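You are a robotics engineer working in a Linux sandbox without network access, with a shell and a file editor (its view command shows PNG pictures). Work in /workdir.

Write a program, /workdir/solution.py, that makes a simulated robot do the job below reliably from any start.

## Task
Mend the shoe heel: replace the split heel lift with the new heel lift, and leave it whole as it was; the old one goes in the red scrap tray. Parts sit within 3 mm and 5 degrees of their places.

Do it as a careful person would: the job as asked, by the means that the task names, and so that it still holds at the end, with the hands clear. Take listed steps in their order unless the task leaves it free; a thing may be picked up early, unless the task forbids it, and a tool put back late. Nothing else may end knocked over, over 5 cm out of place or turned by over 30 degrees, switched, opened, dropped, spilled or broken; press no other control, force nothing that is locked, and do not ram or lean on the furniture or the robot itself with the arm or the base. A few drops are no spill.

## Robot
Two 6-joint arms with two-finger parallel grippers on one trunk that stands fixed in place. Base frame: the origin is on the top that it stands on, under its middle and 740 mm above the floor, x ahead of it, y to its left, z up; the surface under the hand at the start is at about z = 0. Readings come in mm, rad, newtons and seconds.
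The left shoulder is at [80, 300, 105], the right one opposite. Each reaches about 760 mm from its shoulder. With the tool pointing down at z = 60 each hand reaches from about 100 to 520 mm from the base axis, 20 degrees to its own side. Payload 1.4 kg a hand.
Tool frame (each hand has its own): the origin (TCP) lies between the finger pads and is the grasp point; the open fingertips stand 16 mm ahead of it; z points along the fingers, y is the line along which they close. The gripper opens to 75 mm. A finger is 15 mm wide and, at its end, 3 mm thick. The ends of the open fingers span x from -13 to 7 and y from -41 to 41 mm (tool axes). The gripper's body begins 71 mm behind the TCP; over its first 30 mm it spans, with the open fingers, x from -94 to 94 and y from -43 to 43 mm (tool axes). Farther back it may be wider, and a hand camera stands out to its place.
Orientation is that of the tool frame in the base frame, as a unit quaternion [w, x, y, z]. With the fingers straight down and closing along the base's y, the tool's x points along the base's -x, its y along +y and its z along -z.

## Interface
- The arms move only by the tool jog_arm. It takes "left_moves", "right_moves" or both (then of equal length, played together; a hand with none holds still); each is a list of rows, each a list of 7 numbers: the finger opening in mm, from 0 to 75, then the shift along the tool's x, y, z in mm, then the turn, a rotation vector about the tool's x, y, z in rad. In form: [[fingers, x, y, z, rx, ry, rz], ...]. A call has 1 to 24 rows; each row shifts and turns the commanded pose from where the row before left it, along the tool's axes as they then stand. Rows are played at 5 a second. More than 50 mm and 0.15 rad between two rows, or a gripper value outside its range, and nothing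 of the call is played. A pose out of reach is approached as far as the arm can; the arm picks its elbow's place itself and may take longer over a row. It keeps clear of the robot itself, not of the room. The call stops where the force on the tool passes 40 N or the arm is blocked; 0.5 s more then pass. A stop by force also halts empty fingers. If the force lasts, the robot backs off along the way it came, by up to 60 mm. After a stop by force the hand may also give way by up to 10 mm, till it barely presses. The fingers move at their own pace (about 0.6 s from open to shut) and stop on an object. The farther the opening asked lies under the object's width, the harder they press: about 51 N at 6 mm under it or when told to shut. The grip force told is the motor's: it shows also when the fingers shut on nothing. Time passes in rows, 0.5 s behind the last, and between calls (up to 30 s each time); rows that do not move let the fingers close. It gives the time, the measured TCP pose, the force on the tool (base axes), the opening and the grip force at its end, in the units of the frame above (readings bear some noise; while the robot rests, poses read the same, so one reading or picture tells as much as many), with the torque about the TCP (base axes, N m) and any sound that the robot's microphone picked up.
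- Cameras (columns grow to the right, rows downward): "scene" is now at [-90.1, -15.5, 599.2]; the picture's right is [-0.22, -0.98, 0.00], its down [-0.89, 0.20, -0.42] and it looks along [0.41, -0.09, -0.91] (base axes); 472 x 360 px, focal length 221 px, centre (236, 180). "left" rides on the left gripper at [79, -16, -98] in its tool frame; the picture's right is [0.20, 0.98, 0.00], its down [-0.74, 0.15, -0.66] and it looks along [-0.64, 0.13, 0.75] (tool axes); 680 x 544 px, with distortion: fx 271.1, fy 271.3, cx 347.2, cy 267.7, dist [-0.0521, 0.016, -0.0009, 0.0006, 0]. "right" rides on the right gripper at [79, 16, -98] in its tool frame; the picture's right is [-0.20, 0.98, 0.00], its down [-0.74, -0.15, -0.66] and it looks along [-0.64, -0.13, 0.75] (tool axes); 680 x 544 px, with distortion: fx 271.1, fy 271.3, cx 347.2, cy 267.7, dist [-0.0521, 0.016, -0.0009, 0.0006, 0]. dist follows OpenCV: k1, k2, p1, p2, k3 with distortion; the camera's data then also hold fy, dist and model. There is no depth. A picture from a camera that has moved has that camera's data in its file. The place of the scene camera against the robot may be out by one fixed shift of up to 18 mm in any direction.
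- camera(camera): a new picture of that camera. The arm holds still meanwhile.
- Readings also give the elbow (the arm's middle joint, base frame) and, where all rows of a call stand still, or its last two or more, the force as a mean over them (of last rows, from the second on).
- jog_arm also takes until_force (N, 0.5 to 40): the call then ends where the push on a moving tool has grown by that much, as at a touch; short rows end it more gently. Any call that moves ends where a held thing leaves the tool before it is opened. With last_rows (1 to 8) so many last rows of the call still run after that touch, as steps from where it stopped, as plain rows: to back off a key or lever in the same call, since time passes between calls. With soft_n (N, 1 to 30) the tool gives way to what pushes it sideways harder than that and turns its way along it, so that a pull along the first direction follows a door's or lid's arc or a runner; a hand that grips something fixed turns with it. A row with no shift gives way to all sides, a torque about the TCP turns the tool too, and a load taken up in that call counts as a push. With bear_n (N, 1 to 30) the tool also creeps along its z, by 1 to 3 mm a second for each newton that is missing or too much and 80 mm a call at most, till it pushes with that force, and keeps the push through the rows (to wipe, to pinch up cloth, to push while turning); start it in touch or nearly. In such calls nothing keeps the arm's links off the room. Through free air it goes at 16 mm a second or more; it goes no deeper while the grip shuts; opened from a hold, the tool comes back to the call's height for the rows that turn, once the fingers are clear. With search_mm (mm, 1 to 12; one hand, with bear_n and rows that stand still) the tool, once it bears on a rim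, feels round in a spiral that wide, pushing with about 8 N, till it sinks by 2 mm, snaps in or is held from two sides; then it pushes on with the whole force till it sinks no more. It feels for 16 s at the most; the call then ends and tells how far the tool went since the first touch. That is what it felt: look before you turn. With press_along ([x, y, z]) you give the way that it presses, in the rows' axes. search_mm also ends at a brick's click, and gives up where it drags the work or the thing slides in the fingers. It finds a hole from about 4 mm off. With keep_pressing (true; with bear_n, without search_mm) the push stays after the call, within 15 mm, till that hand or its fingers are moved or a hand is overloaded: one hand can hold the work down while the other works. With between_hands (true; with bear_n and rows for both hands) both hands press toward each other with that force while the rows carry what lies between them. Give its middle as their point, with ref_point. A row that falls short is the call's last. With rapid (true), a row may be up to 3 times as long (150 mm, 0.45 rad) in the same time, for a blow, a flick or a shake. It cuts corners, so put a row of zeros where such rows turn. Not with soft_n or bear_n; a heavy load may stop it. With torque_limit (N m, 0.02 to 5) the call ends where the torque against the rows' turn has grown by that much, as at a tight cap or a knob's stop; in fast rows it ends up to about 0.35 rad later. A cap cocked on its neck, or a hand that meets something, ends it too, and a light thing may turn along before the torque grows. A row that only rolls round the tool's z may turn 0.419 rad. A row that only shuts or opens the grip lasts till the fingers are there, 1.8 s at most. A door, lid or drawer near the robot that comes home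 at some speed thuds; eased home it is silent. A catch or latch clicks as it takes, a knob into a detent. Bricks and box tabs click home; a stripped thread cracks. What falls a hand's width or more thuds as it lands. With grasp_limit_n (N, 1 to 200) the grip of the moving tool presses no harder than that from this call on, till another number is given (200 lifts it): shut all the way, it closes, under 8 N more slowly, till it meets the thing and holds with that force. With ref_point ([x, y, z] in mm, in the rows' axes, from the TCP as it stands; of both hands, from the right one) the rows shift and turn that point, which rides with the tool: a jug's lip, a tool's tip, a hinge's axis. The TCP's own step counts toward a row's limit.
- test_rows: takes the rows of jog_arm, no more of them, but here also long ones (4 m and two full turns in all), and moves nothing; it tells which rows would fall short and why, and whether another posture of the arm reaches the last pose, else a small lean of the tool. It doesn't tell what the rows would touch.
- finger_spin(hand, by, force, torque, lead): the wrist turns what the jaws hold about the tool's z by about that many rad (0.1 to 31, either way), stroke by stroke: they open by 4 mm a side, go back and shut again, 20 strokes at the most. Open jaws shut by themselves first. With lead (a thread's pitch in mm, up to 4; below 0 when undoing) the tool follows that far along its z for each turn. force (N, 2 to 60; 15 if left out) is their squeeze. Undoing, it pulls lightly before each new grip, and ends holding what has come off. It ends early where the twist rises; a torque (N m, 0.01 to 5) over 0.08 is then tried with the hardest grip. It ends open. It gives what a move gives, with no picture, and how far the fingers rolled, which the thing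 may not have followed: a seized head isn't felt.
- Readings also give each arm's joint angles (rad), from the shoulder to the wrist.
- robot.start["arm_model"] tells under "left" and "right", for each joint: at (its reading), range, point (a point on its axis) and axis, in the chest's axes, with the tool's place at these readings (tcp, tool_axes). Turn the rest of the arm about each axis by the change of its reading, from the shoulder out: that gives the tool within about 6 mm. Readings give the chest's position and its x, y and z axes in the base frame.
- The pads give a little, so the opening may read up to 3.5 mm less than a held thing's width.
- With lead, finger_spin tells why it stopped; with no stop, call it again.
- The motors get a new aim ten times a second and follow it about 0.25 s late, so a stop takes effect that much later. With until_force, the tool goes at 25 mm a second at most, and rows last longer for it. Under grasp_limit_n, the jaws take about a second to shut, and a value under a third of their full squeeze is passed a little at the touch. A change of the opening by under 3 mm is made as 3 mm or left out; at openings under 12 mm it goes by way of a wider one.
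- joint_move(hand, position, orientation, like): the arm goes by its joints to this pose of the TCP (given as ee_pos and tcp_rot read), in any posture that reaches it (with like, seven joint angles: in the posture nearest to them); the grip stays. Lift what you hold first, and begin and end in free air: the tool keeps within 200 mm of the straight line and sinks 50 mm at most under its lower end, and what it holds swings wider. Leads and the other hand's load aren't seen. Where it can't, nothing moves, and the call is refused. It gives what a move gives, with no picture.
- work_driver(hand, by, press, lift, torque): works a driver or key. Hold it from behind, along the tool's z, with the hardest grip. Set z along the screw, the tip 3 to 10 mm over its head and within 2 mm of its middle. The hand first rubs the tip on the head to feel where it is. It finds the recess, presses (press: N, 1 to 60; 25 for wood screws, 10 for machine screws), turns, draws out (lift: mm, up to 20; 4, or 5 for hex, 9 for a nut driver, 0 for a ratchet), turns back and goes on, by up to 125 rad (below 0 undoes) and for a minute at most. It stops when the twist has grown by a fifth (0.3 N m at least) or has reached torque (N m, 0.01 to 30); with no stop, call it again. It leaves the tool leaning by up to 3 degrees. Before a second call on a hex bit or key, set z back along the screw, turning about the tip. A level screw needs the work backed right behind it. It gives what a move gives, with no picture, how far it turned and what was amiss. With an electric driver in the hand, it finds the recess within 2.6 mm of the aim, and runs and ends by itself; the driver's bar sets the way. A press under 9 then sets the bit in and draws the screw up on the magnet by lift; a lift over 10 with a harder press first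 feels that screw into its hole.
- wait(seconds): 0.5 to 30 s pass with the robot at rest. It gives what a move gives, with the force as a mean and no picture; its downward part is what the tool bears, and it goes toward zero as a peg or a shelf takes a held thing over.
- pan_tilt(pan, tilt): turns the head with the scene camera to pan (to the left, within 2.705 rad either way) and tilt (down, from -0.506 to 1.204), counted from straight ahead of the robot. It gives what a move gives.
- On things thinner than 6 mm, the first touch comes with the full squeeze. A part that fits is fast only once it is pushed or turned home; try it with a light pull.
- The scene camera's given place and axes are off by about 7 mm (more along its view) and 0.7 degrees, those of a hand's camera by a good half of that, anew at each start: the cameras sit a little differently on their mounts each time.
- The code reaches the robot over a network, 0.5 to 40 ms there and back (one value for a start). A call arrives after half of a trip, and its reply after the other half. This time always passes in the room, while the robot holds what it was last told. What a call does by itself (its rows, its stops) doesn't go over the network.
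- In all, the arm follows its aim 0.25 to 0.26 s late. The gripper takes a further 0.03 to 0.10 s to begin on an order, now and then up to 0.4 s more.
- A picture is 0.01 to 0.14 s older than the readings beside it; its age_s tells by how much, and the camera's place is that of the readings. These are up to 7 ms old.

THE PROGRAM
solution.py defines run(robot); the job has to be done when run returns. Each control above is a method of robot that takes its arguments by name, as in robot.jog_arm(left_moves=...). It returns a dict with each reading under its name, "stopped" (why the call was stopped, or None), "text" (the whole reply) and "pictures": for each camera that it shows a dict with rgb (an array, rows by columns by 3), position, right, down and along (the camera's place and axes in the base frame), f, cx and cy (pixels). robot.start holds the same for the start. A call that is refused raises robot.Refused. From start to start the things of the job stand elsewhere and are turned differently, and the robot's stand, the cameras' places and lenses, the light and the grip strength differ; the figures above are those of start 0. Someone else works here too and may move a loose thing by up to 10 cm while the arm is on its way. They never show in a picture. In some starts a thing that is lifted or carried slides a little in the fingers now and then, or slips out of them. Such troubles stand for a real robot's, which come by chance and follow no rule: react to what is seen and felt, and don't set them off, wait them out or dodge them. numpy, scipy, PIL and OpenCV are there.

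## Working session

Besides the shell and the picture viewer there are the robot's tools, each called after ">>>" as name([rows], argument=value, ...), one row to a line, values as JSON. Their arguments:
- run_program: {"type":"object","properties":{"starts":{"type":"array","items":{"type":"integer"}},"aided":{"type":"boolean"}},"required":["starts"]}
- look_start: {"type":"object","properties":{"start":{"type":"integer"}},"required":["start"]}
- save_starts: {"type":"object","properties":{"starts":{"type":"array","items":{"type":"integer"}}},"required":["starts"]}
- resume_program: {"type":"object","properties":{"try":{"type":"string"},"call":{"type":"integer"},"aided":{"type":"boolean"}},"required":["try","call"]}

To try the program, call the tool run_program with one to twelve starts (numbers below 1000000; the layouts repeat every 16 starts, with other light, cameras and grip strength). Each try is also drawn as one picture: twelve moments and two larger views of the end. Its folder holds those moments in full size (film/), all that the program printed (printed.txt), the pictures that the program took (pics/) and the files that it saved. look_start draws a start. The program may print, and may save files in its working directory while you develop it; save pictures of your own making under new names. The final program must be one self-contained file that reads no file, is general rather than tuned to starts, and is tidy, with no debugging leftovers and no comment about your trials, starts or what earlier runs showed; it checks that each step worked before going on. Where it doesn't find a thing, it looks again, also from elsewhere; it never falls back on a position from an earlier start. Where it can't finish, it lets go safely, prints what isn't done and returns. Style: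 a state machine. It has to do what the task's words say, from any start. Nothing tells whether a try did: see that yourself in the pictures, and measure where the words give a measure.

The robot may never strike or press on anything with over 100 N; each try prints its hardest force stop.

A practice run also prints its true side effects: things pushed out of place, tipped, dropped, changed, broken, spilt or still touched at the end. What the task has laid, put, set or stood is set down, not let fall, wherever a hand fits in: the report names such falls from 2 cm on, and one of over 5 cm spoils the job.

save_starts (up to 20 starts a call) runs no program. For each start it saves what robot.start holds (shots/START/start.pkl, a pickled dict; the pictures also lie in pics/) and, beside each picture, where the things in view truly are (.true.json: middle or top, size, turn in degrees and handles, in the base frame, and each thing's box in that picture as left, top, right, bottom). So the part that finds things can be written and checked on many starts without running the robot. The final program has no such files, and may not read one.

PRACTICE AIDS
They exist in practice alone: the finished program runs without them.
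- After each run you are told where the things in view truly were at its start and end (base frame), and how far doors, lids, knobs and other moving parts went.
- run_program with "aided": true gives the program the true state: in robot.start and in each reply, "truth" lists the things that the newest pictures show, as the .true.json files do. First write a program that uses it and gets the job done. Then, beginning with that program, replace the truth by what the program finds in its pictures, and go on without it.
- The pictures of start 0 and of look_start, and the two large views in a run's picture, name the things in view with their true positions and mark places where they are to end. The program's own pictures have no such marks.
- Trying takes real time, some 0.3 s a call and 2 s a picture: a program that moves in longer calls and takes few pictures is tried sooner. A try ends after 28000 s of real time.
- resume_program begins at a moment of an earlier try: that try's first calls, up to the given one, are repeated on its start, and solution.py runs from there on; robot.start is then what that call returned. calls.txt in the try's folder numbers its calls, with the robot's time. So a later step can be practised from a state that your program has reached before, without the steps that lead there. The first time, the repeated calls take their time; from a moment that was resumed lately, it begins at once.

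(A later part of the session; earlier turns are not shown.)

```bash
        for hand in sorted(self.hands, key=lambda hand: np.linalg.norm(place - hand.chain.foot) - 150 * (hand is self.owner(part))):
            viewpoint = hand.viewpoint(place)
            if viewpoint is not None:
                self.use(hand).travel(viewpoint)
                shot = hand.look()
                hand.see_stand(shot, self.world.stack, search=False)
                found = [pose for score, pose in sight_parts(shot, part, place, 170) if score > 0.78]
                self.note(hand, shot, part, found[0] if found else None)
                return bool(found)
        return False

    def pick_up(self):
        """Look at the wanted part where it lies, and grip it."""
        part, lying = self.wanted(), self.world.lying
        last = lying.pop(part)[:3, 3]
        if not self.inspect(part, last):
            self.world.leads[part] = [last + 70 * way for way in (X, -X, Y, -Y)]
        if part not in lying:
            return self.choose
        choices = [(hand, self.grips_for(hand, part, lying[part])) for hand in sorted(self.hands, key=lambda hand: hand is not self.owner(part))]
        hand, (_, turn, grip) = next(((hand, grips[0]) for hand, grips in choices if grips), (None, (None,) * 3))
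        if hand is None:
            raise Trouble(f'no hand can get at the {part.name}')

        def goal():
            shot = hand.look()
            hand.see_stand(shot, self.world.stack, search=False)
            pose = hand.see_part(shot, part, lying[part])
            if pose is None:
                found = [pose for score, pose in sight_parts(shot, part, lying[part][:3, 3], 50) if score > 0.78]
                if not found or size(gap(found[0], lying[part]), 30, 15 * DEG) > 1:
                    raise Trouble(f'the {part.name} is not where it was')
                pose = found[0]
            lying[part] = pose
            return pose @ grip

        self.use(hand).travel(raised(lying[part] @ grip, 40))
        hand.glide(raised(goal(), 18))
        self.tried[part, hand.side, turn] += 1
        self.home_in(hand, goal, [2.5, 2.5, 2.0])
        hand.close_on(part, lying[part])
        self.tried[part, hand.side, turn] -= 1
        del lying[part]
        hand.glide(raised(hand.tool, 40))
        hand.look()
        return self.choose

    def put_on(self):
        """Bring the held part's holes over the pins and push it down on to the stack."""
        hand, stack = self.use(self.left), self.world.stack
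        part, layer = hand.held, len(stack)

        def goal():
            if not hand.see_stand(hand.look(), stack):
                raise Trouble('the heel is not in sight')
            return hand.stand @ frame(Z * (PIN_TOP + 3)) @ inverse(hand.in_hand)

        hand.travel(hand.over(hand.stand @ inverse(hand.in_hand), 195))
        goal()
        if not self.can_deliver(hand, part, hand.in_hand):
            return self.choose
        self.home_in(hand, goal, [0.9, 0.9, 1.5])

        def height():
            hand.see_stand(hand.look(), stack, search=False)
            return gap(self.seat_for(hand, layer), hand.tool @ hand.in_hand)[2]

        hand.push_down(14, 4)
        above = height()
        if above > PIN_TOP - height_of(stack) - 2:
            raise Trouble(f'the {part.name} missed the pins')
        for push in (8, 20, 40, 60):
            hand.push_down(max(above, 0) + push)
            self.clicked = part == TIP and 'click' in hand.reply['text']
            above = height()
            if above < 1.0:
                break
        pose = hand.let_go()
        shot = hand.look()
        hand.see_stand(shot, stack + [part])
        self.note(hand, shot, part, hand.see_part(shot, part, pose))
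        return self.choose

    def press_home(self):
        self.clicked = True
        return self.choose

    def recover(self):
        """Get the hands up and free after a step that failed."""
        for hand in self.hands:
            if not hand.resting:
                hand.relax()
                if not hand.held:
                    hand.grip(WIDE)
                hand.glide(hand.over(hand.tool, min(hand.tool[2, 3] + 45, 195)), free=False)
        return self.choose

    def finish(self):
        for hand in self.hands:
            hand.rest()
        print('The heel is mended and the split lift lies in the tray.')

    def give_up(self):
        print('Not done.')


def run(robot):
    Job(robot).run()
EOF
python3 - <<'EOF'
s=open('/workdir/src/a_geom.py').read()
s=s.replace("from collections import namedtuple","from collections import Counter, namedtuple")
s=s.replace("WIDE = 75.0\n","WIDE = 75.0\nLOW_THINGS = 30.0\nWORKPLACE = np.array([280.0, 0.0, 0.0])\nMOST_FAILURES, MOST_STEPS = 5, 150\n")
open('/workdir/src/a_geom.py','w').write(s)
EOF
cat > dev_hook.py <<'EOF'


# ---- DEV
import re as _re, time as _time
np.set_printoptions(precision=1, suppress=True, linewidth=200)
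VERBOSE = True
_log = []
def _p(*a):
    line = ' '.join(str(x) for x in a); _log.append(line)
class _Spy:
    def __init__(s, r): s.r = r; s.start = r.start; s.Refused = r.Refused; s.t = 0; s.n = 0; s.truth = {}
    def __getattr__(s, name):
        def call(**kw):
            rep = getattr(s.r, name)(**kw); s.t = rep.get('time', s.t); s.n += 1
            for t in rep.get('truth', []):
                if 'centre' in t: s.truth[t['name']] = t
            extra = {k: v for k, v in rep.items() if not _re.match(r'(left_|right_|chest|head|time|text|pictures|truth|age)', k) and v}
            h = kw.get('hand') or kw.get('camera') or next((k[:-6] for k in kw if k.endswith('_moves')), None)
            if name == 'camera': _p(f'   #{s.n} camera', h, extra or '')
            elif h: _p(f'   #{s.n} {s.t}', name, h, len(kw.get(h+'_moves', [])), rep[h+'_ee_pos'], 'F', rep.get(h+'_mean force', rep[h+'_ft_force']), 'T', rep[h+'_ft_torque'], 'g', rep[h+'_opening'], rep[h+'_grasp_force'], extra or '')
            return rep
        return call
def _g(e): return f'{e[:3]} {e[3:]/DEG}'
def _wrap(cls, name, after):
    f = getattr(cls, name)
    def w(self, *a, **k):
        out = f(self, *a, **k); after(self, out, *a, **k); return out
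    w.__name__ = name; setattr(cls, name, w)
_fit = fit_model; _last = []
def fit_model(*a, **k):
    f = _fit(*a, **k)
    if f: _last.append(f'{f.score:.2f}/{f.count}')
    return f
def _fits():
    s = ' '.join(_last[-7:]); _last.clear(); return s
_wrap(Hand, 'see_stand', lambda s, o, *a, **k: _p('      stand', o, _fits(), s.stand[:3, 3], round(heading(s.stand)/DEG, 1), 'off', s.offset/DEG, ('held@stand ' + _g(gap(s.stand, s.tool@s.in_hand))) if s.held else ''))
_wrap(Hand, 'see_held', lambda s, o, *a: _p('      held', s.held.name, _fits(), 'tips', carry(inverse(s.in_hand), Z*16), 'rot', turn_of(inverse(s.in_hand)@inverse(pointing_down((0, 0, 0), 0)))/DEG, 'tint', np.round(a[0].top_tint(s.held, inverse(s.mount)@s.in_hand), 2).tolist()))
_wrap(Hand, 'see_part', lambda s, o, *a: _p('      part', a[1].name, _fits(), None if o is None else (o[:3, 3], round(heading(o)/DEG), round(tilt(o)/DEG), np.round(a[0].top_tint(a[1], inverse(a[0].pose)@o), 2).tolist())))
_wrap(Hand, 'approach', lambda s, o, g: _p('      approach err', (s.tool-g)[:3, 3]))
_wrap(Hand, 'push_down', lambda s, o, *a: _p('      push', a, round(o, 1), 'lag', (1e3*(s.chain.solve(s.aim, s.motors, -1)-s.motors)).round()))
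_wrap(Job, 'inspect', lambda s, o, part, place: _p('    inspect', part.name, place, o, _fits(), s.world.lying[part][:3, 3] if part in s.world.lying else ''))
_wrap(Job, 'grips_for', lambda s, o, h, part, pose, direct=False: direct or _p('    grips', h.side, [(round(m, 1), t, round(np.arccos(-g[2, 2])/DEG)) for m, t, g in o[:4]]))
def _state(name):
    f = getattr(Job, name)
    def w(self):
        part = self.holder().held if self.holder() else self.wanted()
        _p(f'== {name} {part.name if part else ""} t={self.robot.t} #{self.robot.n}'); _seq.append(f'{name}:{part.name.split()[0] if part else ""}#{self.robot.n}')
        try: return f(self)
        except Exception as e: _p('   !!', repr(e), _fits()); _seq[-1] += '!'; raise
    w.__name__ = name; setattr(Job, name, w)
_seq = []
for _n in ('survey', 'take_off', 'park', 'scrap', 'search', 'pick_up', 'put_on', 'press_home', 'recover', 'finish', 'turn_over', 'draw_out', 'check'):
    if hasattr(Job, _n): _state(_n)
def run(robot):
    try: Job(_Spy(robot)).run()
    finally:
        open('log.txt', 'w').write('\n'.join(_log)); print(' '.join(_seq))
EOF
cat > build.sh <<'EOF'
#!/bin/bash
cd /workdir
python3 - "$@" <<'PY'
import glob,sys
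s='\n\n\n'.join(open(f).read().strip('\n') for f in sorted(glob.glob('src/[a-z]_*.py')))+'\n'
for f in sys.argv[1:]: s+=open(f).read()
compile(s,'solution.py','exec'); open('solution.py','w').write(s); print(s.count('\n'),'lines')
PY
EOF
chmod +x build.sh; ./build.sh dev_hook.py
sed -i 's/block(np.eye(4),(-45,-60,-80),(12,60,-62))/corners_of((-45,-60,-110),(25,60,-62))/' tmp/lib.py
cat > tmp/t.py <<'EOF'
exec(open('tmp/lib.py').read())
for n in range(16):
    T=truth(n); W=tpose(T['split heel lift'],SPLIT); N=tpose(T['new heel lift'],NEW)
    class R: start=pickle.load(open(f'shots/{n}/start.pkl','rb'))
    j=Job(R); j.left.stand=j.right.stand=W; j.world.stack=[]
    S=[Shot(vis.load(f)) for f in pics(n,'scene')[1:3]]
    b=TopView(S[0], WORKPLACE + 250 * X, 600, 5).leaflet(); L=T['leaflet']
    foot=carry(frame(L['centre'],Z*L['yaw']*DEG),[0,-96.5,0])
    tr=[TopView(s, WORKPLACE + 20 * Z, 600, 4).tray() for s in S]; th=TopView(handshot(pics(n,'right')[1],'right'),np.array(T['red scrap tray']['centre'])+5*Z,260,3.).tray()
    print(n,'leaflet',None if b is None else ((b.pose[:2,3]-foot[:2]).round(),round(heading(b.pose)/DEG-L['yaw']-90),round(b.high[1])),'tray',[None if t is None else ((t[:2,3]-T['red scrap tray']['centre'][:2]).round().tolist(),round(heading(t)/DEG)) for t in tr+[th]])
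    j.world.fixed.append(b); j.world.tray=tr[1]; t=time.time()
    for h in j.hands: print('     ',h.side,[(round(m,1),t,round(np.arccos(-g[2,2])/DEG),round(h.room_at(N@g,gripper_points(h.side,75)))) for m,t,g in j.grips_for(h,NEW,N)[:5]],h.viewpoint(N[:3,3]) is not None)
    
EOF
python3 - < tmp/t.py 2>&1 | sed 's/np.float64//g'
```

```text
1396 lines
0 leaflet (array([21., 23.]), 0, 215) tray [([12.0, 16.0], 90), ([16.0, 12.0], 90), ([7.0, -5.0], 90)]
      left [(21.0, 0, 15, 78), (20.5, 0, 20, 70), (20.5, 0, 10, 76), (20.0, 0, 25, 61), (20.0, 0, 5, 71)] True
      right [] False
1 leaflet (array([-12., -37.]), 0, 215) tray [([-12.0, 16.0], 90), ([0.0, 20.0], 0), ([1.0, 7.0], 90)]
      left [((12.0), 90, 15, 31), ((11.5), 90, 20, 33), ((11.5), 90, 10, 30), ((11.0), 90, 5, 29), ((10.5), 180, 20, 26)] True
      right [] False
2 leaflet (array([ 7., -9.]), 0, 215) tray [([-8.0, 8.0], 90), ([0.0, -4.0], 90), ([4.0, 1.0], 90)]
      left [((12.0), 90, 15, 44), ((12.0), -90, 15, 24), ((11.5), 180, 10, 25), ((11.5), 90, 20, 43), ((11.5), 90, 10, 38)] True
      right [(12.0, -90, 15, 24), (11.5, -90, 20, 22), (11.0, -90, 25, 22), (10.5, -90, 30, 19)] True
3 leaflet (array([-0., -8.]), 0, 215) tray [([-8.0, 0.0], 90), ([0.0, 0.0], 90), ([7.0, 1.0], 90)]
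      left [(20.5, 0, 20, 15), (20.0, 0, 25, 20), (19.5, 0, 30, 23), ((14.9), 0, 15, 8), ((12.0), -90, 15, 19)] True
      right [(13.5, 0, 20, 15), (13.0, 0, 25, 20), (12.5, 0, 30, 23), (10.5, 180, 20, 17), ((9.2), 180, 10, 12)] True
4 leaflet (array([36., 18.]), -1, 218) tray [([12.0, 4.0], 90), ([12.0, -12.0], 90), ([1.0, 7.0], 90)]
      left [(21.0, 0, 15, 15), (20.5, 0, 20, 14), ((18.8), 0, 10, 12), ((18.3), 0, 25, 12), ((16.7), 0, 5, 11)] True
      right [(13.5, 180, 10, 15), ((12.0), 180, 15, 12), ((10.1), 180, 20, 11), ((9.7), 180, 30, 11), ((9.3), 180, 25, 10)] True
5 leaflet (array([38., 23.]), -1, 222) tray [([20.0, -2.0], 90), ([32.0, -10.0], 90), ([10.0, -11.0], 90)]
      left [(21.0, 0, 15, 61), (20.5, 0, 20, 59), (20.5, 0, 10, 64), (20.0, 0, 25, 57), (20.0, 0, 5, 69)] True
      right [(13.0, 0, 25, 66), (12.5, 0, 30, 61), (11.5, 90, 20, 63), (11.0, 90, 25, 59), (10.5, 90, 30, 58)] True
6 leaflet (array([27., -5.]), 0, 215) tray [([14.0, -10.0], 90), ([14.0, -6.0], 90), ([-2.0, -2.0], 90)]
      left [((14.0), 180, 15, 100), ((13.5), 180, 20, 99), ((13.5), 180, 10, 102), ((13.0), 180, 25, 99), ((13.0), 180, 5, 102)] True
      right [(10.5, -90, 30, 81)] True
7 leaflet (array([40., 23.]), -2, 220) tray [([22.0, -4.0], 90), ([26.0, -4.0], 90), ([-8.0, 1.0], 90)]
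      left [(21.0, 0, 15, 76), (20.5, 0, 20, 72), (20.5, 0, 10, 78), (20.0, 0, 25, 69), (20.0, 0, 5, 79)] True
      right [] True
8 leaflet (array([15., -7.]), -1, 216) tray [([-8.0, -16.0], 90), ([-4.0, -16.0], 90), ([-2.0, -2.0], 90)]
      left [((2.5), -90, 20, 5), ((-0.3), -90, 25, 3)] True
      right [((-0.3), -90, 25, 3)] True
9 leaflet (array([-14.,  -5.]), 0, 215) tray [([-24.0, 6.0], 0), ([-16.0, 6.0], 90), ([19.0, -17.0], 90)]
      left [(21.0, 0, 15, 49), (20.5, 0, 20, 46), (20.5, 0, 10, 53), (20.0, 0, 25, 43), (19.5, 0, 30, 41)] True
      right [(13.5, 180, 20, 30), (13.0, 180, 25, 21), (12.5, 180, 30, 16)] True
10 leaflet (array([15., -8.]), 1, 215) tray [([12.0, -12.0], 90), ([-4.0, -4.0], 90), ([1.0, -2.0], 90)]
      left [((14.0), 180, 15, 68), ((13.5), 180, 20, 70), ((13.5), 180, 10, 65), ((13.0), 180, 25, 71), ((13.0), 180, 5, 61)] True
      right [] False
11 leaflet (array([ 1., 16.]), -1, 215) tray [([-16.0, 16.0], 90), ([-8.0, 12.0], 90), ([-2.0, -2.0], 90)]
      left [(21.0, 0, 15, 28), (20.5, 0, 20, 25), (20.5, 0, 10, 31), (20.0, 0, 25, 24), (20.0, 0, 5, 35)] True
      right [((7.7), 90, 25, 11), ((5.0), 90, 30, 8)] True
12 leaflet (array([10., 14.]), 0, 215) tray [([2.0, 0.0], 90), ([-2.0, 4.0], 90), ([10.0, -2.0], 90)]
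      left [((13.5), 180, 20, 14), ((13.0), 180, 25, 21), ((12.5), 180, 30, 25), ((12.0), 90, 15, 17), ((11.5), 90, 20, 21)] True
      right [((4.7), 0, 10, 7)] True
13 leaflet (array([16., 12.]), -1, 215) tray [([0.0, 0.0], 90), ([0.0, -8.0], 90), ([4.0, -5.0], 90)]
      left [((-1.4), 0, 20, 2)] True
      right [] True
14 leaflet (array([-19.,  -3.]), 1, 215) tray [([-24.0, 4.0], 90), ([-16.0, 8.0], 90), ([1.0, 10.0], 90)]
      left [((13.5), 180, 10, 50), ((13.0), 180, 5, 44), ((12.5), 180, 0, 38), ((11.5), 0, 10, 20), ((11.5), 180, 10, 23)] True
      right [] True
15 leaflet (array([6., 4.]), 1, 215) tray [([4.0, 8.0], 90), ([8.0, 8.0], 90), ([4.0, 1.0], 90)]
      left [((14.0), 180, 15, 22), ((13.5), 180, 20, 20), ((13.5), 180, 10, 24), ((13.0), 180, 25, 19), ((13.0), 180, 5, 27)] True
      right [(12.5, 180, 30, 17)] False
```

```bash
cd /workdir; ls; wc -l src/*.py dev_hook.py; cat build.sh; cat src/a_geom.py src/b_model.py
```

```text
ba.py
ba2.py
ba3.py
build.sh
col.py
data
dev_head.py
dev_hook.py
kin.py
mont.py
pics
runs
shots
solution.py
src
start0
tmp
vis.py
   91 src/a_geom.py
  190 src/b_model.py
  198 src/c_fit.py
  100 src/d_find.py
  178 src/e_arm.py
  207 src/f_hand.py
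  367 src/g_job.py
   57 dev_hook.py
 1388 total
#!/bin/bash
cd /workdir
python3 - "$@" <<'PY'
import glob,sys
s='\n\n\n'.join(open(f).read().strip('\n') for f in sorted(glob.glob('src/[a-z]_*.py')))+'\n'
for f in sys.argv[1:]: s+=open(f).read()
compile(s,'solution.py','exec'); open('solution.py','w').write(s); print(s.count('\n'),'lines')
PY
from collections import Counter, namedtuple

import cv2
import numpy as np
from scipy.spatial.transform import Rotation

DEG = np.pi / 180
X, Y, Z = np.eye(3)
WIDE = 75.0
LOW_THINGS = 30.0
WORKPLACE = np.array([280.0, 0.0, 0.0])
MOST_FAILURES, MOST_STEPS = 5, 150
RUN_UP = np.array([0.012, 0.016, 0.016, 0.02, 0.025, 0.03])
DEAD_STEP = np.array([0.001, 0.001, 0.001, 0.002, 0.002, 0.004])


# ---------------------------------------------------------------- frames

def unit(v):
    return v / np.maximum(np.linalg.norm(v, axis=-1, keepdims=True), 1e-9)


def frame(shift=(0, 0, 0), turn=(0, 0, 0)):
    """A 4 x 4 pose from a shift and a rotation vector."""
    pose = np.eye(4)
    pose[:3, :3] = cv2.Rodrigues(np.array(turn, float))[0]
    pose[:3, 3] = shift
    return pose


def frame_of_axes(origin, x, y, z):
    u, _, vt = np.linalg.svd(np.array([x, y, z], float).T)
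    pose = frame(origin)
    pose[:3, :3] = u @ vt
    return pose


def inverse(pose):
    return np.linalg.inv(pose)


def carry(pose, points):
    return np.asarray(points, float) @ pose[:3, :3].T + pose[:3, 3]


def turn_of(matrix):
    return Rotation.from_matrix(matrix[:3, :3]).as_rotvec()


def gap(a, b):
    """Shift and turn that lead from pose a to pose b, in the axes of a."""
    step = inverse(a) @ b
    return np.r_[step[:3, 3], turn_of(step)]


def size(step, shift, turn):
    """How long a step is, counted in the given shift or turn."""
    return max(np.linalg.norm(step[:3]) / shift, np.linalg.norm(step[3:]) / turn)


def wrapped(angle):
    return (angle + np.pi) % (2 * np.pi) - np.pi


def raised(pose, height):
    return frame(Z * height) @ pose


def heading(pose):
    return np.arctan2(pose[1, 0], pose[0, 0])


def tilt(pose):
    return np.arccos(np.clip(pose[2, 2], -1, 1))


def level(pose, height):
    """The same place and heading, lying flat at the given height."""
    return frame([*pose[:2, 3], height], Z * heading(pose))


def pointing_down(place, way, pitch=0.0):
    """A tool pose with the fingers down, leaning forward by pitch; its camera is at the back."""
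    return frame(place, Z * way) @ frame(turn=Y * (np.pi - pitch))


def spread(shift, turn):
    """Standard deviations of a pose: millimetres and degrees in, millimetres and radians out."""
    return np.r_[np.broadcast_to(shift, 3), np.broadcast_to(turn, 3) * DEG]


# ---------------------------------------------------------------- shapes (millimetres)
# A part's origin is on its underside between its holes; x runs to its straight front, z up.
# The stand's origin is on the heel seat between the pins, with the same axes.
# A tint is brightness, red over green and green over blue, as logarithms against the table's wood;
# a part has a lowest and a highest one.
# An edge point is a row: place, tangent, expected colour step outward (zero: any), rounding radius.

Block = namedtuple('Block', 'pose low high rounding')
Part = namedtuple('Part', 'name length width height holes tint')
TIP = Part('rubber heel tip', 56.2, 54.0, 11.5, False, ((-2.4, -0.36, -0.48), (-0.45, -0.05, -0.14)))
SOUND = Part('sound heel lift', 57.5, 56.0, 12.0, True, ((-1.3, 0.1, -0.25), (0.0, 0.6, 0.25)))
SPLIT = Part('split heel lift', 58.0, 58.0, 12.0, True, ((-0.9, -0.32, -0.38), (0.1, -0.06, -0.1)))
NEW = Part('new heel lift', 58.0, 58.0, 12.0, True, ((-0.1, -0.32, -0.17), (0.7, 0.1, 0.15)))
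SEAT = Part('heel seat', 59.2, 60.2, 5.3, False, ((-2.6, -0.5, -0.6), (0.2, 0.7, 0.4)))
WORN, MENDED = [SPLIT, SOUND, TIP], [NEW, SOUND, TIP]

FRONT = 27.1
PIN_X, PIN_RADIUS, PIN_TOP, HOLE_RADIUS = 12.0, 2.0, 31.0, 2.6
SEAT_Z = 102.0
PLATE_BACK, PLATE_FRONT, PLATE_HALF, PLATE_HEIGHT, PLATE_ROUNDING = -41.2, 98.9, 60.0, 10.2, 3.8
BOLTS, BOLT_RADIUS, BOLT_HEIGHT = [(x, y) for x in (-28.3, 85.8) for y in (-47.1, 47.1)], 4.7, 13.3
TRAY_HALF, TRAY_WALL, TRAY_HEIGHT, TRAY_FLOOR = (70.0, 65.0), 8.0, 30.0, 4.0

# Where the cameras are meant to sit on the tools, and the outline that each sees of its two
# fingers: from the outer base over the tip to the inner base, y counted outward from the pad.
MOUNTS = {'left': frame([78.6, -16.4, -98.1], [-0.5994, -0.4875, 1.304]),
          'right': frame([78.6, 16.4, -98.1], [-0.5146, -0.6329, 1.6899])}
FINGERS = np.array([[[6.5, 24.5, -51.6], [6.4, 7.5, -10.7], [6.6, 2.4, 16.9],
                     [6.3, -0.2, 16.0], [-7.8, -0.2, 15.3], [-34.0, 0.4, -23.8]],
                    [[9.2, 20.0, -48.0], [9.0, 5.9, -13.5], [8.2, 1.9, 14.4],
                     [6.6, 0.0, 15.5], [-5.1, 0.2, 15.6], [-36.3, 0.2, -25.2]]])
FINGER_LENGTH, FINGER_HALF, GRIP_HEIGHT = 16.0, 6.5, 2.5

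ANY = np.zeros(3)
DARK_INSIDE = unit(np.ones(3))
GREY_ON_WOOD = unit(np.array([1.0, 0.45, 0.0]))


def height_of(stack):
    return sum(part.height for part in stack)


def centre_of(part):
    return np.array([FRONT - part.length / 2, 0, part.height / 2])


def heel_shape(part):
    """Points and outward normals round a heel lift."""
    half = part.width / 2
    centre = FRONT - part.length + half
    across, along = np.linspace(-0.92, 0.92, 14) * half, np.linspace(centre + 2, FRONT - 2, 7)
    angle = np.linspace(92, 268, 24) * DEG
    rays = np.c_[np.cos(angle), np.sin(angle)]
    flat = np.vstack([np.c_[np.full(14, FRONT), across], np.c_[along[::-1], np.full(7, half)],
                      rays * half + [centre, 0], np.c_[along, np.full(7, -half)]])
    return flat, np.vstack([np.tile([1, 0], (14, 1)), np.tile([0, 1], (7, 1)), rays, np.tile([0, -1], (7, 1))])


def ring_shape(x, y, radius):
    angle = np.arange(8) * 45 * DEG
    rays = np.c_[np.cos(angle), np.sin(angle)]
    return rays * radius + [x, y], rays


def box_shape(back, front, half, count=16, corner=7):
    along = np.linspace(back + corner, front - corner, count)
    across, one = np.linspace(corner - half, half - corner, count), np.ones(count)
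    flat = np.vstack([np.c_[front * one, across], np.c_[along, half * one],
                      np.c_[back * one, across], np.c_[along, -half * one]])
    return flat, np.repeat([[1, 0], [0, 1], [-1, 0], [0, -1]], count, axis=0)


def facing(shape, eye):
    flat, normals = shape
    return (unit(eye[:2] - flat) * normals).sum(axis=1)


def edge_rows(shape, height, step=ANY, radius=0.0):
    """Edge points along a level outline."""
    flat, normals = shape
    one = np.ones(len(flat))
    return np.c_[flat, height * one, -normals[:, 1], normals[:, 0], 0 * one, np.outer(one, step), radius * one]


def solid_of(shape, bottom, top, pose=np.eye(4)):
    """The planes (normal, distance) round an upright prism."""
    flat, normals = shape
    planes = np.vstack([np.c_[normals, np.zeros(len(flat)), (flat * normals).sum(axis=1)],
                        [0, 0, 1, top], [0, 0, -1, -bottom]])
    normals = planes[:, :3] @ pose[:3, :3].T
    return np.c_[normals, planes[:, 3] + normals @ pose[:3, 3]]


def part_model(part, holes=True):
    """A loose part: its upper rim, its holes and the near side of its lower rim."""
    shape = heel_shape(part)

    def model(eye):
        edges = [edge_rows(shape, part.height), edge_rows(shape, 0.0)[facing(shape, eye) > 0.3]]
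        if part.holes and holes:
            edges += [edge_rows(ring_shape(x, 0, HOLE_RADIUS), part.height, DARK_INSIDE) for x in (-PIN_X, PIN_X)]
        return np.vstack(edges), []
    return model


def stand_model(stack):
    """The stand's plate and bolts, the heel seat, the parts stacked on it and the pins."""
    round_ = PLATE_ROUNDING
    plate = box_shape(PLATE_BACK + round_, PLATE_FRONT - round_, PLATE_HALF - round_)
    seat = heel_shape(SEAT)

    def model(eye):
        near, side = facing(plate, eye) > 0, facing(seat, eye)
        edges = [edge_rows(plate, round_ - SEAT_Z, GREY_ON_WOOD, round_)[near],
                 edge_rows(plate, PLATE_HEIGHT - round_ - SEAT_Z, GREY_ON_WOOD, round_)[~near],
                 edge_rows(seat, -SEAT.height, DARK_INSIDE)[side > 0.1]]
        edges += [edge_rows(ring_shape(x, y, BOLT_RADIUS), BOLT_HEIGHT - SEAT_Z, -DARK_INSIDE) for x, y in BOLTS]
        hiding = [solid_of(box_shape(-36.0, 250.0, 37.0, 2), -75.0, -SEAT.height - 0.5),
                  solid_of(seat, -SEAT.height, 0.0)]
        for k, part in enumerate(stack):
            shape, bottom = heel_shape(part), height_of(stack[:k])
            edges.append(edge_rows(shape, bottom)[facing(shape, eye) > 0.2])
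            hiding.append(solid_of(shape, bottom, bottom + part.height))
        if stack:
            edges.append(edge_rows(heel_shape(stack[-1]), height_of(stack)))
        else:
            edges += [edge_rows(seat, 0.0, DARK_INSIDE)[side < -0.05], edge_rows(seat, 0.0)[side > 0.3]]
        edges += [[x, 0, z, 0, 0, way, *ANY, PIN_RADIUS] for z in np.arange(height_of(stack) + 2, PIN_TOP - 6, 2.5)
                  for x in (-PIN_X, PIN_X) for way in (-1, 1)]
        return np.vstack(edges), hiding
    return model


def finger_outlines(hand, opening):
    """Each finger's side of the tool and its outline."""
    sides = (-1, 1) if hand == 'left' else (1, -1)
    return [(side, (outline + Y * opening / 2) * [1, side, 1]) for side, outline in zip(sides, FINGERS)]


def finger_model(hand, opening):
    edges = [[*(a + share * (b - a)), *(unit(b - a) * side), *DARK_INSIDE, 0]
             for side, outline in finger_outlines(hand, opening)
             for a, b, count in zip(outline, outline[1:], (12, 8, 2, 3, 14))
             for share in (np.arange(count) + 0.7) / (count + 0.4)]
    return lambda eye: (np.array(edges), [])


def corners_of(low, high):
    return np.array([[x, y, z] for x in (low[0], high[0]) for y in (low[1], high[1]) for z in (low[2], high[2])], float)


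def outline_of(part):
    """Points round the lower and the upper rim of a part."""
    flat = heel_shape(part)[0]
    return np.vstack([np.c_[flat, np.full(len(flat), height)] for height in (0.0, part.height)])


def gripper_points(hand, opening):
    """Points on the fingers, the gripper's body and its camera."""
    sections = [corners_of((-6.5, 0, 16), (6.5, 2.5, 16)), corners_of((-25, 0, -11), (9, 7.5, -11)),
                corners_of((-38, 0, -51), (9, 24.5, -51)), corners_of((-38, 0, -66), (9, 24.5, -66))]
    finger = np.vstack([np.linspace(a[::2], b[::2], 3).reshape(-1, 3) for a, b in zip(sections, sections[1:])])
    finger += Y * opening / 2
    body = [[x, y, z] for x in (-40, 0, 40) for y in (-43, 0, 43) for z in (-71, -101, -140)]
    camera = MOUNTS[hand][:3, 3]
    return np.vstack([finger, finger * [1, -1, 1], body, camera - 25 * X, camera + corners_of([-16] * 3, [16] * 3)])


def shoe_blocks(stand, stack):
    return [Block(stand, (-16, -10, -SEAT_Z), (50, 10, -26), 25.0),
            Block(stand, (-30, -29, 0), (FRONT, 29, max(PIN_TOP, height_of(stack))), 0.0),
            Block(stand, (75, -23, -60), (207, 23, 5), 25.0)]


def clearance(points, blocks):
    """The least distance of points from rounded blocks."""
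    distances = [np.inf]
    for block in blocks:
        local = carry(inverse(block.pose), points)
        outside = np.maximum(block.low - local, local - block.high)
        distance = np.linalg.norm(np.maximum(outside, 0), axis=-1) + np.minimum(outside.max(axis=-1), 0)
        distances.append(distance.min() - block.rounding)
    return min(distances)


def grip_on(part, turn, pitch):
    """The tool's pose on a part: across its sides near the pins, or from its front to its back."""
    x = 6.0 if abs(np.cos(turn)) > 0.5 else centre_of(part)[0]
    tips = [x, 0, GRIP_HEIGHT + FINGER_HALF * abs(np.sin(pitch))]
    return pointing_down(tips, turn, pitch) @ frame(-Z * FINGER_LENGTH)
```

```bash
cd /workdir; cat src/c_fit.py src/d_find.py
```

```text
# ---------------------------------------------------------------- fitting outlines to pictures

Fit = namedtuple('Fit', 'pose score count doubt')
WOOD = np.array([4.7, 0.35, 0.42])
TABLE_SAMPLES = np.array([[x, y, 0.0] for x in range(-60, 600, 12) for y in range(-600, 700, 12)])


class Shot:
    """A picture with its lens, the camera's pose as read, and its colour gradients."""

    def __init__(self, picture, pose=None):
        self.rgb = cv2.GaussianBlur(np.asarray(picture['rgb'], np.float32), (0, 0), 0.7)
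        self.height, self.width = self.rgb.shape[:2]
        self.focal = np.array([picture['f'], picture.get('fy', picture['f'])], float)
        self.centre = np.array([picture['cx'], picture['cy']], float)
        self.dist = np.array(picture.get('dist', np.zeros(5)), float)
        given = frame_of_axes(*(picture[key] for key in ('position', 'right', 'down', 'along')))
        self.pose = given if pose is None else pose
        light = cv2.GaussianBlur(self.rgb.mean(axis=2), (0, 0), 5)[..., None] + 25
        self.slopes = [cv2.Sobel(self.rgb, -1, *order) / (8 * light) for order in ((1, 0), (0, 1))]
        self.covered = np.zeros((self.height, self.width), np.uint8)
        tints = np.log(self.rgb + 6) @ np.array([[1 / 3, 1, 0], [1 / 3, -1, 1], [1 / 3, 0, -1]], np.float32)
        pixels = self.project(carry(inverse(self.pose), TABLE_SAMPLES))
        table = sample(tints, pixels)
        table = table[self.is_open(pixels) & (np.abs(table - WOOD) < [1.0, 0.22, 0.25]).all(axis=1)]
        self.tints = tints - np.float32(np.median(table, axis=0) if len(table) > 20 else WOOD)

    def project(self, points):
        """Pixels of points given in the camera's frame."""
        flat = np.clip(points[..., :2] / np.maximum(points[..., 2:], 1.0), -3, 3)
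        k1, k2, p1, p2, k3 = self.dist
        x, y = flat[..., 0], flat[..., 1]
        r = x * x + y * y
        gain = 1 + r * (k1 + r * (k2 + r * k3))
        bent = np.stack([x * gain + 2 * p1 * x * y + p2 * (r + 2 * x * x),
                         y * gain + 2 * p2 * x * y + p1 * (r + 2 * y * y)], axis=-1)
        return np.where(points[..., 2:] > 1.0, bent * self.focal + self.centre, -1000.0)

    def is_open(self, pixels, border=3):
        """Which pixels lie in the picture and are not covered."""
        size = np.array([self.width, self.height])
        inside = ((pixels >= border) & (pixels < size - border)).all(axis=-1)
        at = np.clip(np.round(pixels), 0, size - 1).astype(int)
        return inside & (self.covered[at[..., 1], at[..., 0]] == 0)

    def cover(self, points):
        """Leave out of account what lies within the outline of points given in the camera's frame."""
        hull = cv2.convexHull(np.round(self.project(points)).astype(np.int32))
        cv2.fillConvexPoly(self.covered, hull, 1)
        cv2.polylines(self.covered, [hull], True, 1, 7)

    def top_tint(self, part, pose):
        """The tint of the upper face of a part at a pose in the camera's frame."""
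        flat = np.vstack([heel_shape(part)[0] * share for share in (0.2, 0.6, 0.8)])
        pixels = self.project(carry(pose, np.c_[flat, np.full(len(flat), part.height)]))
        return np.median(sample(self.tints, pixels), axis=0)

    def edge_strength(self, pixels, normals, steps):
        """How clearly an edge with the given normal and colour step shows at rows of pixels."""
        du, dv = (sample(slope, pixels) for slope in self.slopes)
        nu, nv = normals[:, None, :1], normals[:, None, 1:]
        across, along = du * nu + dv * nv, dv * nu - du * nv
        signed = np.einsum('nkc,nc->nk', across, steps)
        strength = np.where(steps.any(axis=1)[:, None], signed, np.linalg.norm(across, axis=2))
        return np.maximum(strength - 0.5 * np.linalg.norm(along, axis=2), 0)


def sample(image, pixels):
    where = np.asarray(pixels, np.float32)
    rows = where.reshape(len(where), -1, 2)
    values = cv2.remap(image, rows, None, cv2.INTER_LINEAR, borderMode=cv2.BORDER_REPLICATE)
    return values.reshape(where.shape[:-1] + image.shape[2:])


def clarity(strength):
    return strength ** 2 / (strength ** 2 + 0.03 ** 2)


def behind(eye, points, solid):
    """Which points a convex solid, given by its planes, hides from the eye."""
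    start = solid[:, :3] @ eye - solid[:, 3] + 0.4
    rate = (points - eye) @ solid[:, :3].T
    crossing = -start / np.where(np.abs(rate) < 1e-9, 1e-9, rate)
    enters = np.where(rate < 0, crossing, 0).max(axis=1)
    leaves = np.where(rate >= 0, crossing, 1).min(axis=1)
    return enters < np.minimum(leaves, 1)


class Outline:
    """The edges of a model that a picture can show when the model is near a given pose."""

    def __init__(self, shot, model, pose):
        self.shot = shot
        eye = inverse(pose)[:3, 3]
        edges, solids = model(eye)
        outward = unit(np.cross(edges[:, 0:3] - eye, edges[:, 3:6]))
        edges[:, 0:3] += outward * edges[:, 9:10]
        self.keep = shot.is_open(shot.project(carry(pose, edges[:, 0:3])))
        for solid in solids:
            self.keep &= ~behind(eye, edges[:, 0:3], solid)
        edges = edges[self.keep]
        self.points, self.tangents, self.steps = edges[:, 0:3], edges[:, 3:6], edges[:, 6:9]

    def place(self, pose):
        """Pixels and outward normals of the edge points."""
        pixels = self.shot.project(carry(pose, self.points))
        ahead = unit(self.shot.project(carry(pose, self.points + 0.1 * self.tangents)) - pixels)
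        return pixels, np.c_[-ahead[:, 1], ahead[:, 0]]

    def motion(self, pose, pixels):
        """How the pixels move with a small shift and turn of the model."""
        moves = [np.broadcast_to(axis, self.points.shape) for axis in (X, Y, Z)]
        moves += [np.cross(axis, self.points) for axis in (X, Y, Z)]
        moved = self.shot.project(carry(pose, self.points + 1e-4 * np.array(moves)))
        return (moved - pixels).transpose(1, 2, 0) / 1e-4

    def clarities(self, pose):
        pixels, normals = self.place(pose)
        near = pixels[:, None] + np.array([-0.5, 0, 0.5])[:, None] * normals[:, None]
        return clarity(self.shot.edge_strength(near, normals, self.steps).max(axis=1))

    def offsets(self, pixels, normals, reach):
        """Distance along each normal to the best edge in reach, and how clear that edge is."""
        away = np.arange(-reach - 0.5, reach + 0.6, 0.5)
        line = pixels[:, None] + away[:, None] * normals[:, None]
        strength = self.shot.edge_strength(line, normals, self.steps)
        left, middle, right = strength[:, :-2], strength[:, 1:-1], strength[:, 2:]
        peaks = np.where((middle > left) & (middle >= right), middle, 0)
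        best = (np.sqrt(peaks) * np.exp(-(away[1:-1] / reach) ** 2)).argmax(axis=1)
        pick = np.arange(len(best)), best
        curve = np.minimum(left[pick] - 2 * middle[pick] + right[pick], -1e-9)
        fine = np.clip(0.25 * (left[pick] - right[pick]) / curve, -0.25, 0.25)
        return away[1:-1][best] + fine, clarity(peaks[pick])

    def likely_starts(self, guess, sigma, reach, count):
        """Poses that put the outline on the best matching shifts in the picture."""
        pixels, normals = self.place(guess)
        line = np.arange(-reach, reach + 1, 1.5)
        shifts = np.stack(np.meshgrid(line, line), axis=-1).reshape(-1, 2)
        strength = self.shot.edge_strength(pixels[:, None] + shifts, normals, self.steps)
        votes = cv2.GaussianBlur(clarity(strength).mean(axis=0).reshape(len(line), -1), (0, 0), 0.8)
        peaks = np.where(votes == cv2.dilate(votes, np.ones((3, 3))), votes, 0).ravel()
        motion = self.motion(guess, pixels).reshape(-1, 6)
        solver = np.linalg.solve(motion.T @ motion + np.diag(sigma ** -2.0), motion.T)
        steps = [solver @ np.tile(shifts[i], len(pixels)) for i in np.argsort(-peaks)[:count]]
        return [guess @ frame(step[:3], step[3:]) for step in steps]

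    def refine(self, pose, guess, sigma, reaches):
        """Pull the outline onto the picture's edges; gives the pose and its standard deviations."""
        prior = np.diag(sigma ** -2.0)
        for reach in reaches:
            pixels, normals = self.place(pose)
            offset, clear = self.offsets(pixels, normals, reach)
            motion = np.einsum('nd,ndk->nk', normals, self.motion(pose, pixels))
            step, scale = np.zeros(6), 0.3 * reach
            for _ in range(3):
                weight = clear / (scale ** 2 + (offset - motion @ step) ** 2) / 3
                firmness = motion.T @ (motion * weight[:, None]) + prior
                step = np.linalg.solve(firmness, motion.T @ (weight * offset) - prior @ gap(guess, pose))
            pose = pose @ frame(step[:3], step[3:])
        return pose, np.sqrt(np.diag(np.linalg.inv(firmness)))


def fit_model(shot, model, guess, sigma, reach, tries=8):
    """The model's pose in the camera's frame near a guess, or None if too little of it is in view."""
    outline = Outline(shot, model, guess)
    if len(outline.points) < 20:
        return None
    starts = [guess] + outline.likely_starts(guess, sigma, reach, 3)
    outline = Outline(shot, model, starts[1])
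    if len(outline.points) < 20:
        return None

    def merit(pose):
        return outline.clarities(pose).sum() - 0.7 * np.sum((gap(guess, pose) / sigma) ** 2)

    best = max((outline.refine(start, guess, sigma, (7, 5, 3, 2))[0] for start in starts), key=merit)
    dice = np.random.default_rng(0)
    for _ in range(tries):
        step = dice.normal(size=6) * np.minimum(sigma, spread(2.5, 3.0))
        other = outline.refine(best @ frame(step[:3], step[3:]), guess, sigma, (7, 5, 3, 2))[0]
        best = max(best, other, key=merit)
    outline = Outline(shot, model, best)
    if len(outline.points) < 20:
        return None
    pose, doubt = outline.refine(best, guess, sigma, (2, 1.5, 1.5))
    clear = outline.clarities(pose)
    return Fit(pose, clear.mean(), len(clear), doubt)


def best_of(fits):
    return max(filter(None, fits), key=lambda fit: fit.score, default=None)


def scores(fit, least):
    return fit is not None and fit.score >= least


# ---------------------------------------------------------------- finding things in pictures

class TopView:
    """What a picture shows of a level plane, on a square grid: columns along x, rows along y."""

    def __init__(self, shot, centre, half, cell):
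        line = np.arange(-half, half + cell / 2, cell)
        self.cell = cell
        self.places = np.stack(np.meshgrid(line, line, [0.0]), axis=-1)[:, :, 0] + centre
        pixels = shot.project(carry(inverse(shot.pose), self.places))
        self.open = shot.is_open(pixels)
        self.tints = cv2.GaussianBlur(sample(shot.tints, pixels), (0, 0), 0.7)
        along_x, along_y = (cv2.Sobel(self.tints, -1, *order) / 8 for order in ((1, 0), (0, 1)))
        xx, yy, xy = ((a * b).sum(axis=2) for a, b in ((along_x, along_x), (along_y, along_y), (along_x, along_y)))
        self.contrast = np.sqrt(xx + yy)
        self.grain = [np.float32(self.open) * value / (xx + yy + 0.04 ** 2) for value in (xx - yy, 2 * xy)]

    def likely_parts(self, part, count=4):
        """Level poses at which the plane shows something with the outline and tint of a part's top."""
        flat, normals = heel_shape(part)
        reach, turns, votes = int(45 / self.cell), np.arange(24) * 15 * DEG, []
        for turn in turns:
            cells = np.round(flat @ frame(turn=Z * turn)[:2, :2].T / self.cell).astype(int) + reach
            doubled = 2 * (np.arctan2(normals[:, 1], normals[:, 0]) + turn)
            vote = 0
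            for grain, weights in zip(self.grain, (np.cos(doubled), np.sin(doubled))):
                stencil = np.zeros((2 * reach + 1, 2 * reach + 1), np.float32)
                np.add.at(stencil, (cells[:, 1], cells[:, 0]), weights / len(flat))
                vote = vote + cv2.filter2D(grain, -1, stencil, borderType=cv2.BORDER_CONSTANT)
            votes.append(vote)
        inner = cv2.blur(self.tints, (int(30 / self.cell),) * 2)
        merit = np.max(votes, axis=0) * self.open / (1 + tint_error(inner, part) ** 6)
        window = np.ones((int(30 / self.cell),) * 2)
        rows, columns = np.nonzero((merit == cv2.dilate(merit, window)) & (merit > 0.15))
        order = np.argsort(-merit[rows, columns])[:count]
        way = turns[np.argmax(votes, axis=0)]
        return [frame(self.places[at] - Z * part.height, Z * way[at]) for at in zip(rows[order], columns[order])]

    def tray(self):
        """The pose at which the tray covers the most red and the least else, or None."""
        evidence = np.float32(self.open * np.where(self.tints[..., 1] > 0.45, 1, -1))
        reach, turns, votes = int(100 / self.cell), np.arange(12) * 15 * DEG, []
        for turn in turns:
            corners = cv2.boxPoints(((reach, reach), 2 * np.array(TRAY_HALF) / self.cell, turn / DEG))
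            stencil = np.zeros((2 * reach + 1, 2 * reach + 1), np.float32)
            cv2.fillConvexPoly(stencil, np.int32(corners.round()), 1)
            stencil = cv2.GaussianBlur(stencil / stencil.sum(), (0, 0), 4 / self.cell)
            votes.append(cv2.filter2D(evidence, -1, stencil, borderType=cv2.BORDER_CONSTANT))
        way, row, column = np.unravel_index(np.argmax(votes), np.shape(votes))
        return frame(self.places[row, column] * [1, 1, 0], Z * turns[way]) if np.max(votes) > 0.4 else None

    def leaflet(self):
        """The block that the leaflet fills, leaning back from the near edge of the largest white patch."""
        white = (self.tints[..., 0] > -0.15) & (self.tints[..., 1] < -0.1) & (self.tints[..., 2] < -0.12)
        count, labels, stats, _ = cv2.connectedComponentsWithStats(np.uint8(white & self.open))
        areas = stats[1:, cv2.CC_STAT_AREA] * self.cell ** 2
        if count < 2 or areas.max() < 150 ** 2:
            return None
        patch = np.float32(self.places[labels == 1 + areas.argmax()][:, :2])
        corners = cv2.approxPolyDP(cv2.convexHull(patch), 12, True)[:, 0]
        sides = np.roll(corners, -1, axis=0) - corners
        near = np.argmax(-sides[:, 1])
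        foot = frame([*(corners[near] + sides[near] / 2), 0], Z * np.arctan2(sides[near, 0], -sides[near, 1]))
        half = max(np.linalg.norm(sides[near]) / 2, 215)
        return Block(foot @ frame(turn=Y * 20 * DEG), (0, -half, 0), (150, half, 300), 5.0)

    def room(self):
        """How far each place is from anything that is not bare table."""
        wood = (np.abs(self.tints) < [0.7, 0.15, 0.17]).all(axis=2)
        marks = np.uint8(self.contrast > 0.05)
        _, labels, stats, _ = cv2.connectedComponentsWithStats(marks)
        marked = (labels > 0) & (stats[labels, cv2.CC_STAT_AREA] * self.cell ** 2 > 80)
        bare = np.pad(np.uint8(wood & self.open & ~marked), 1)
        return cv2.distanceTransform(bare, cv2.DIST_L2, 5)[1:-1, 1:-1] * self.cell


def tint_error(tints, part):
    """Under 1 where a tint can be that of the part."""
    low, high = np.array(part.tint)
    return (np.abs(2 * tints - low - high) / (high - low)).max(axis=-1)


def sight_parts(shot, part, centre, half, coarse=False):
    """Where a picture shows a part with its underside near a place: scores and poses, the best first."""
    view, found = TopView(shot, centre + Z * part.height, half, 3.0 if coarse else 2.0), []
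    sigma = spread([6, 6, 4], [3, 3, 10]) if coarse else spread(8, 10)
    for guess in view.likely_parts(part):
        fit = fit_model(shot, part_model(part, not coarse), inverse(shot.pose) @ guess, sigma, 4 if coarse else 8)
        if fit and tint_error(shot.top_tint(part, fit.pose), part) < 1:
            found.append((fit.score, shot.pose @ fit.pose))
    return sorted(found, key=lambda pair: -pair[0])


def sight_stand(shot, stack, centre, half, coarse=False):
    """The best fit of the stand, begun wherever the top of its stack seems to be."""
    top, height = stack[-1] if stack else SEAT, height_of(stack)
    view = TopView(shot, [*centre[:2], SEAT_Z + height], half, 3.0 if coarse else 2.0)
    sigma, reach, tries = (spread([6, 6, 10], [1, 1, 8]), 6, 3) if coarse else (spread(7, 4), 24, 24)
    return best_of(fit_model(shot, stand_model(stack), inverse(shot.pose) @ raised(guess, top.height - height),
                             sigma, reach, tries) for guess in view.likely_parts(top, 5 if coarse else 2))
```

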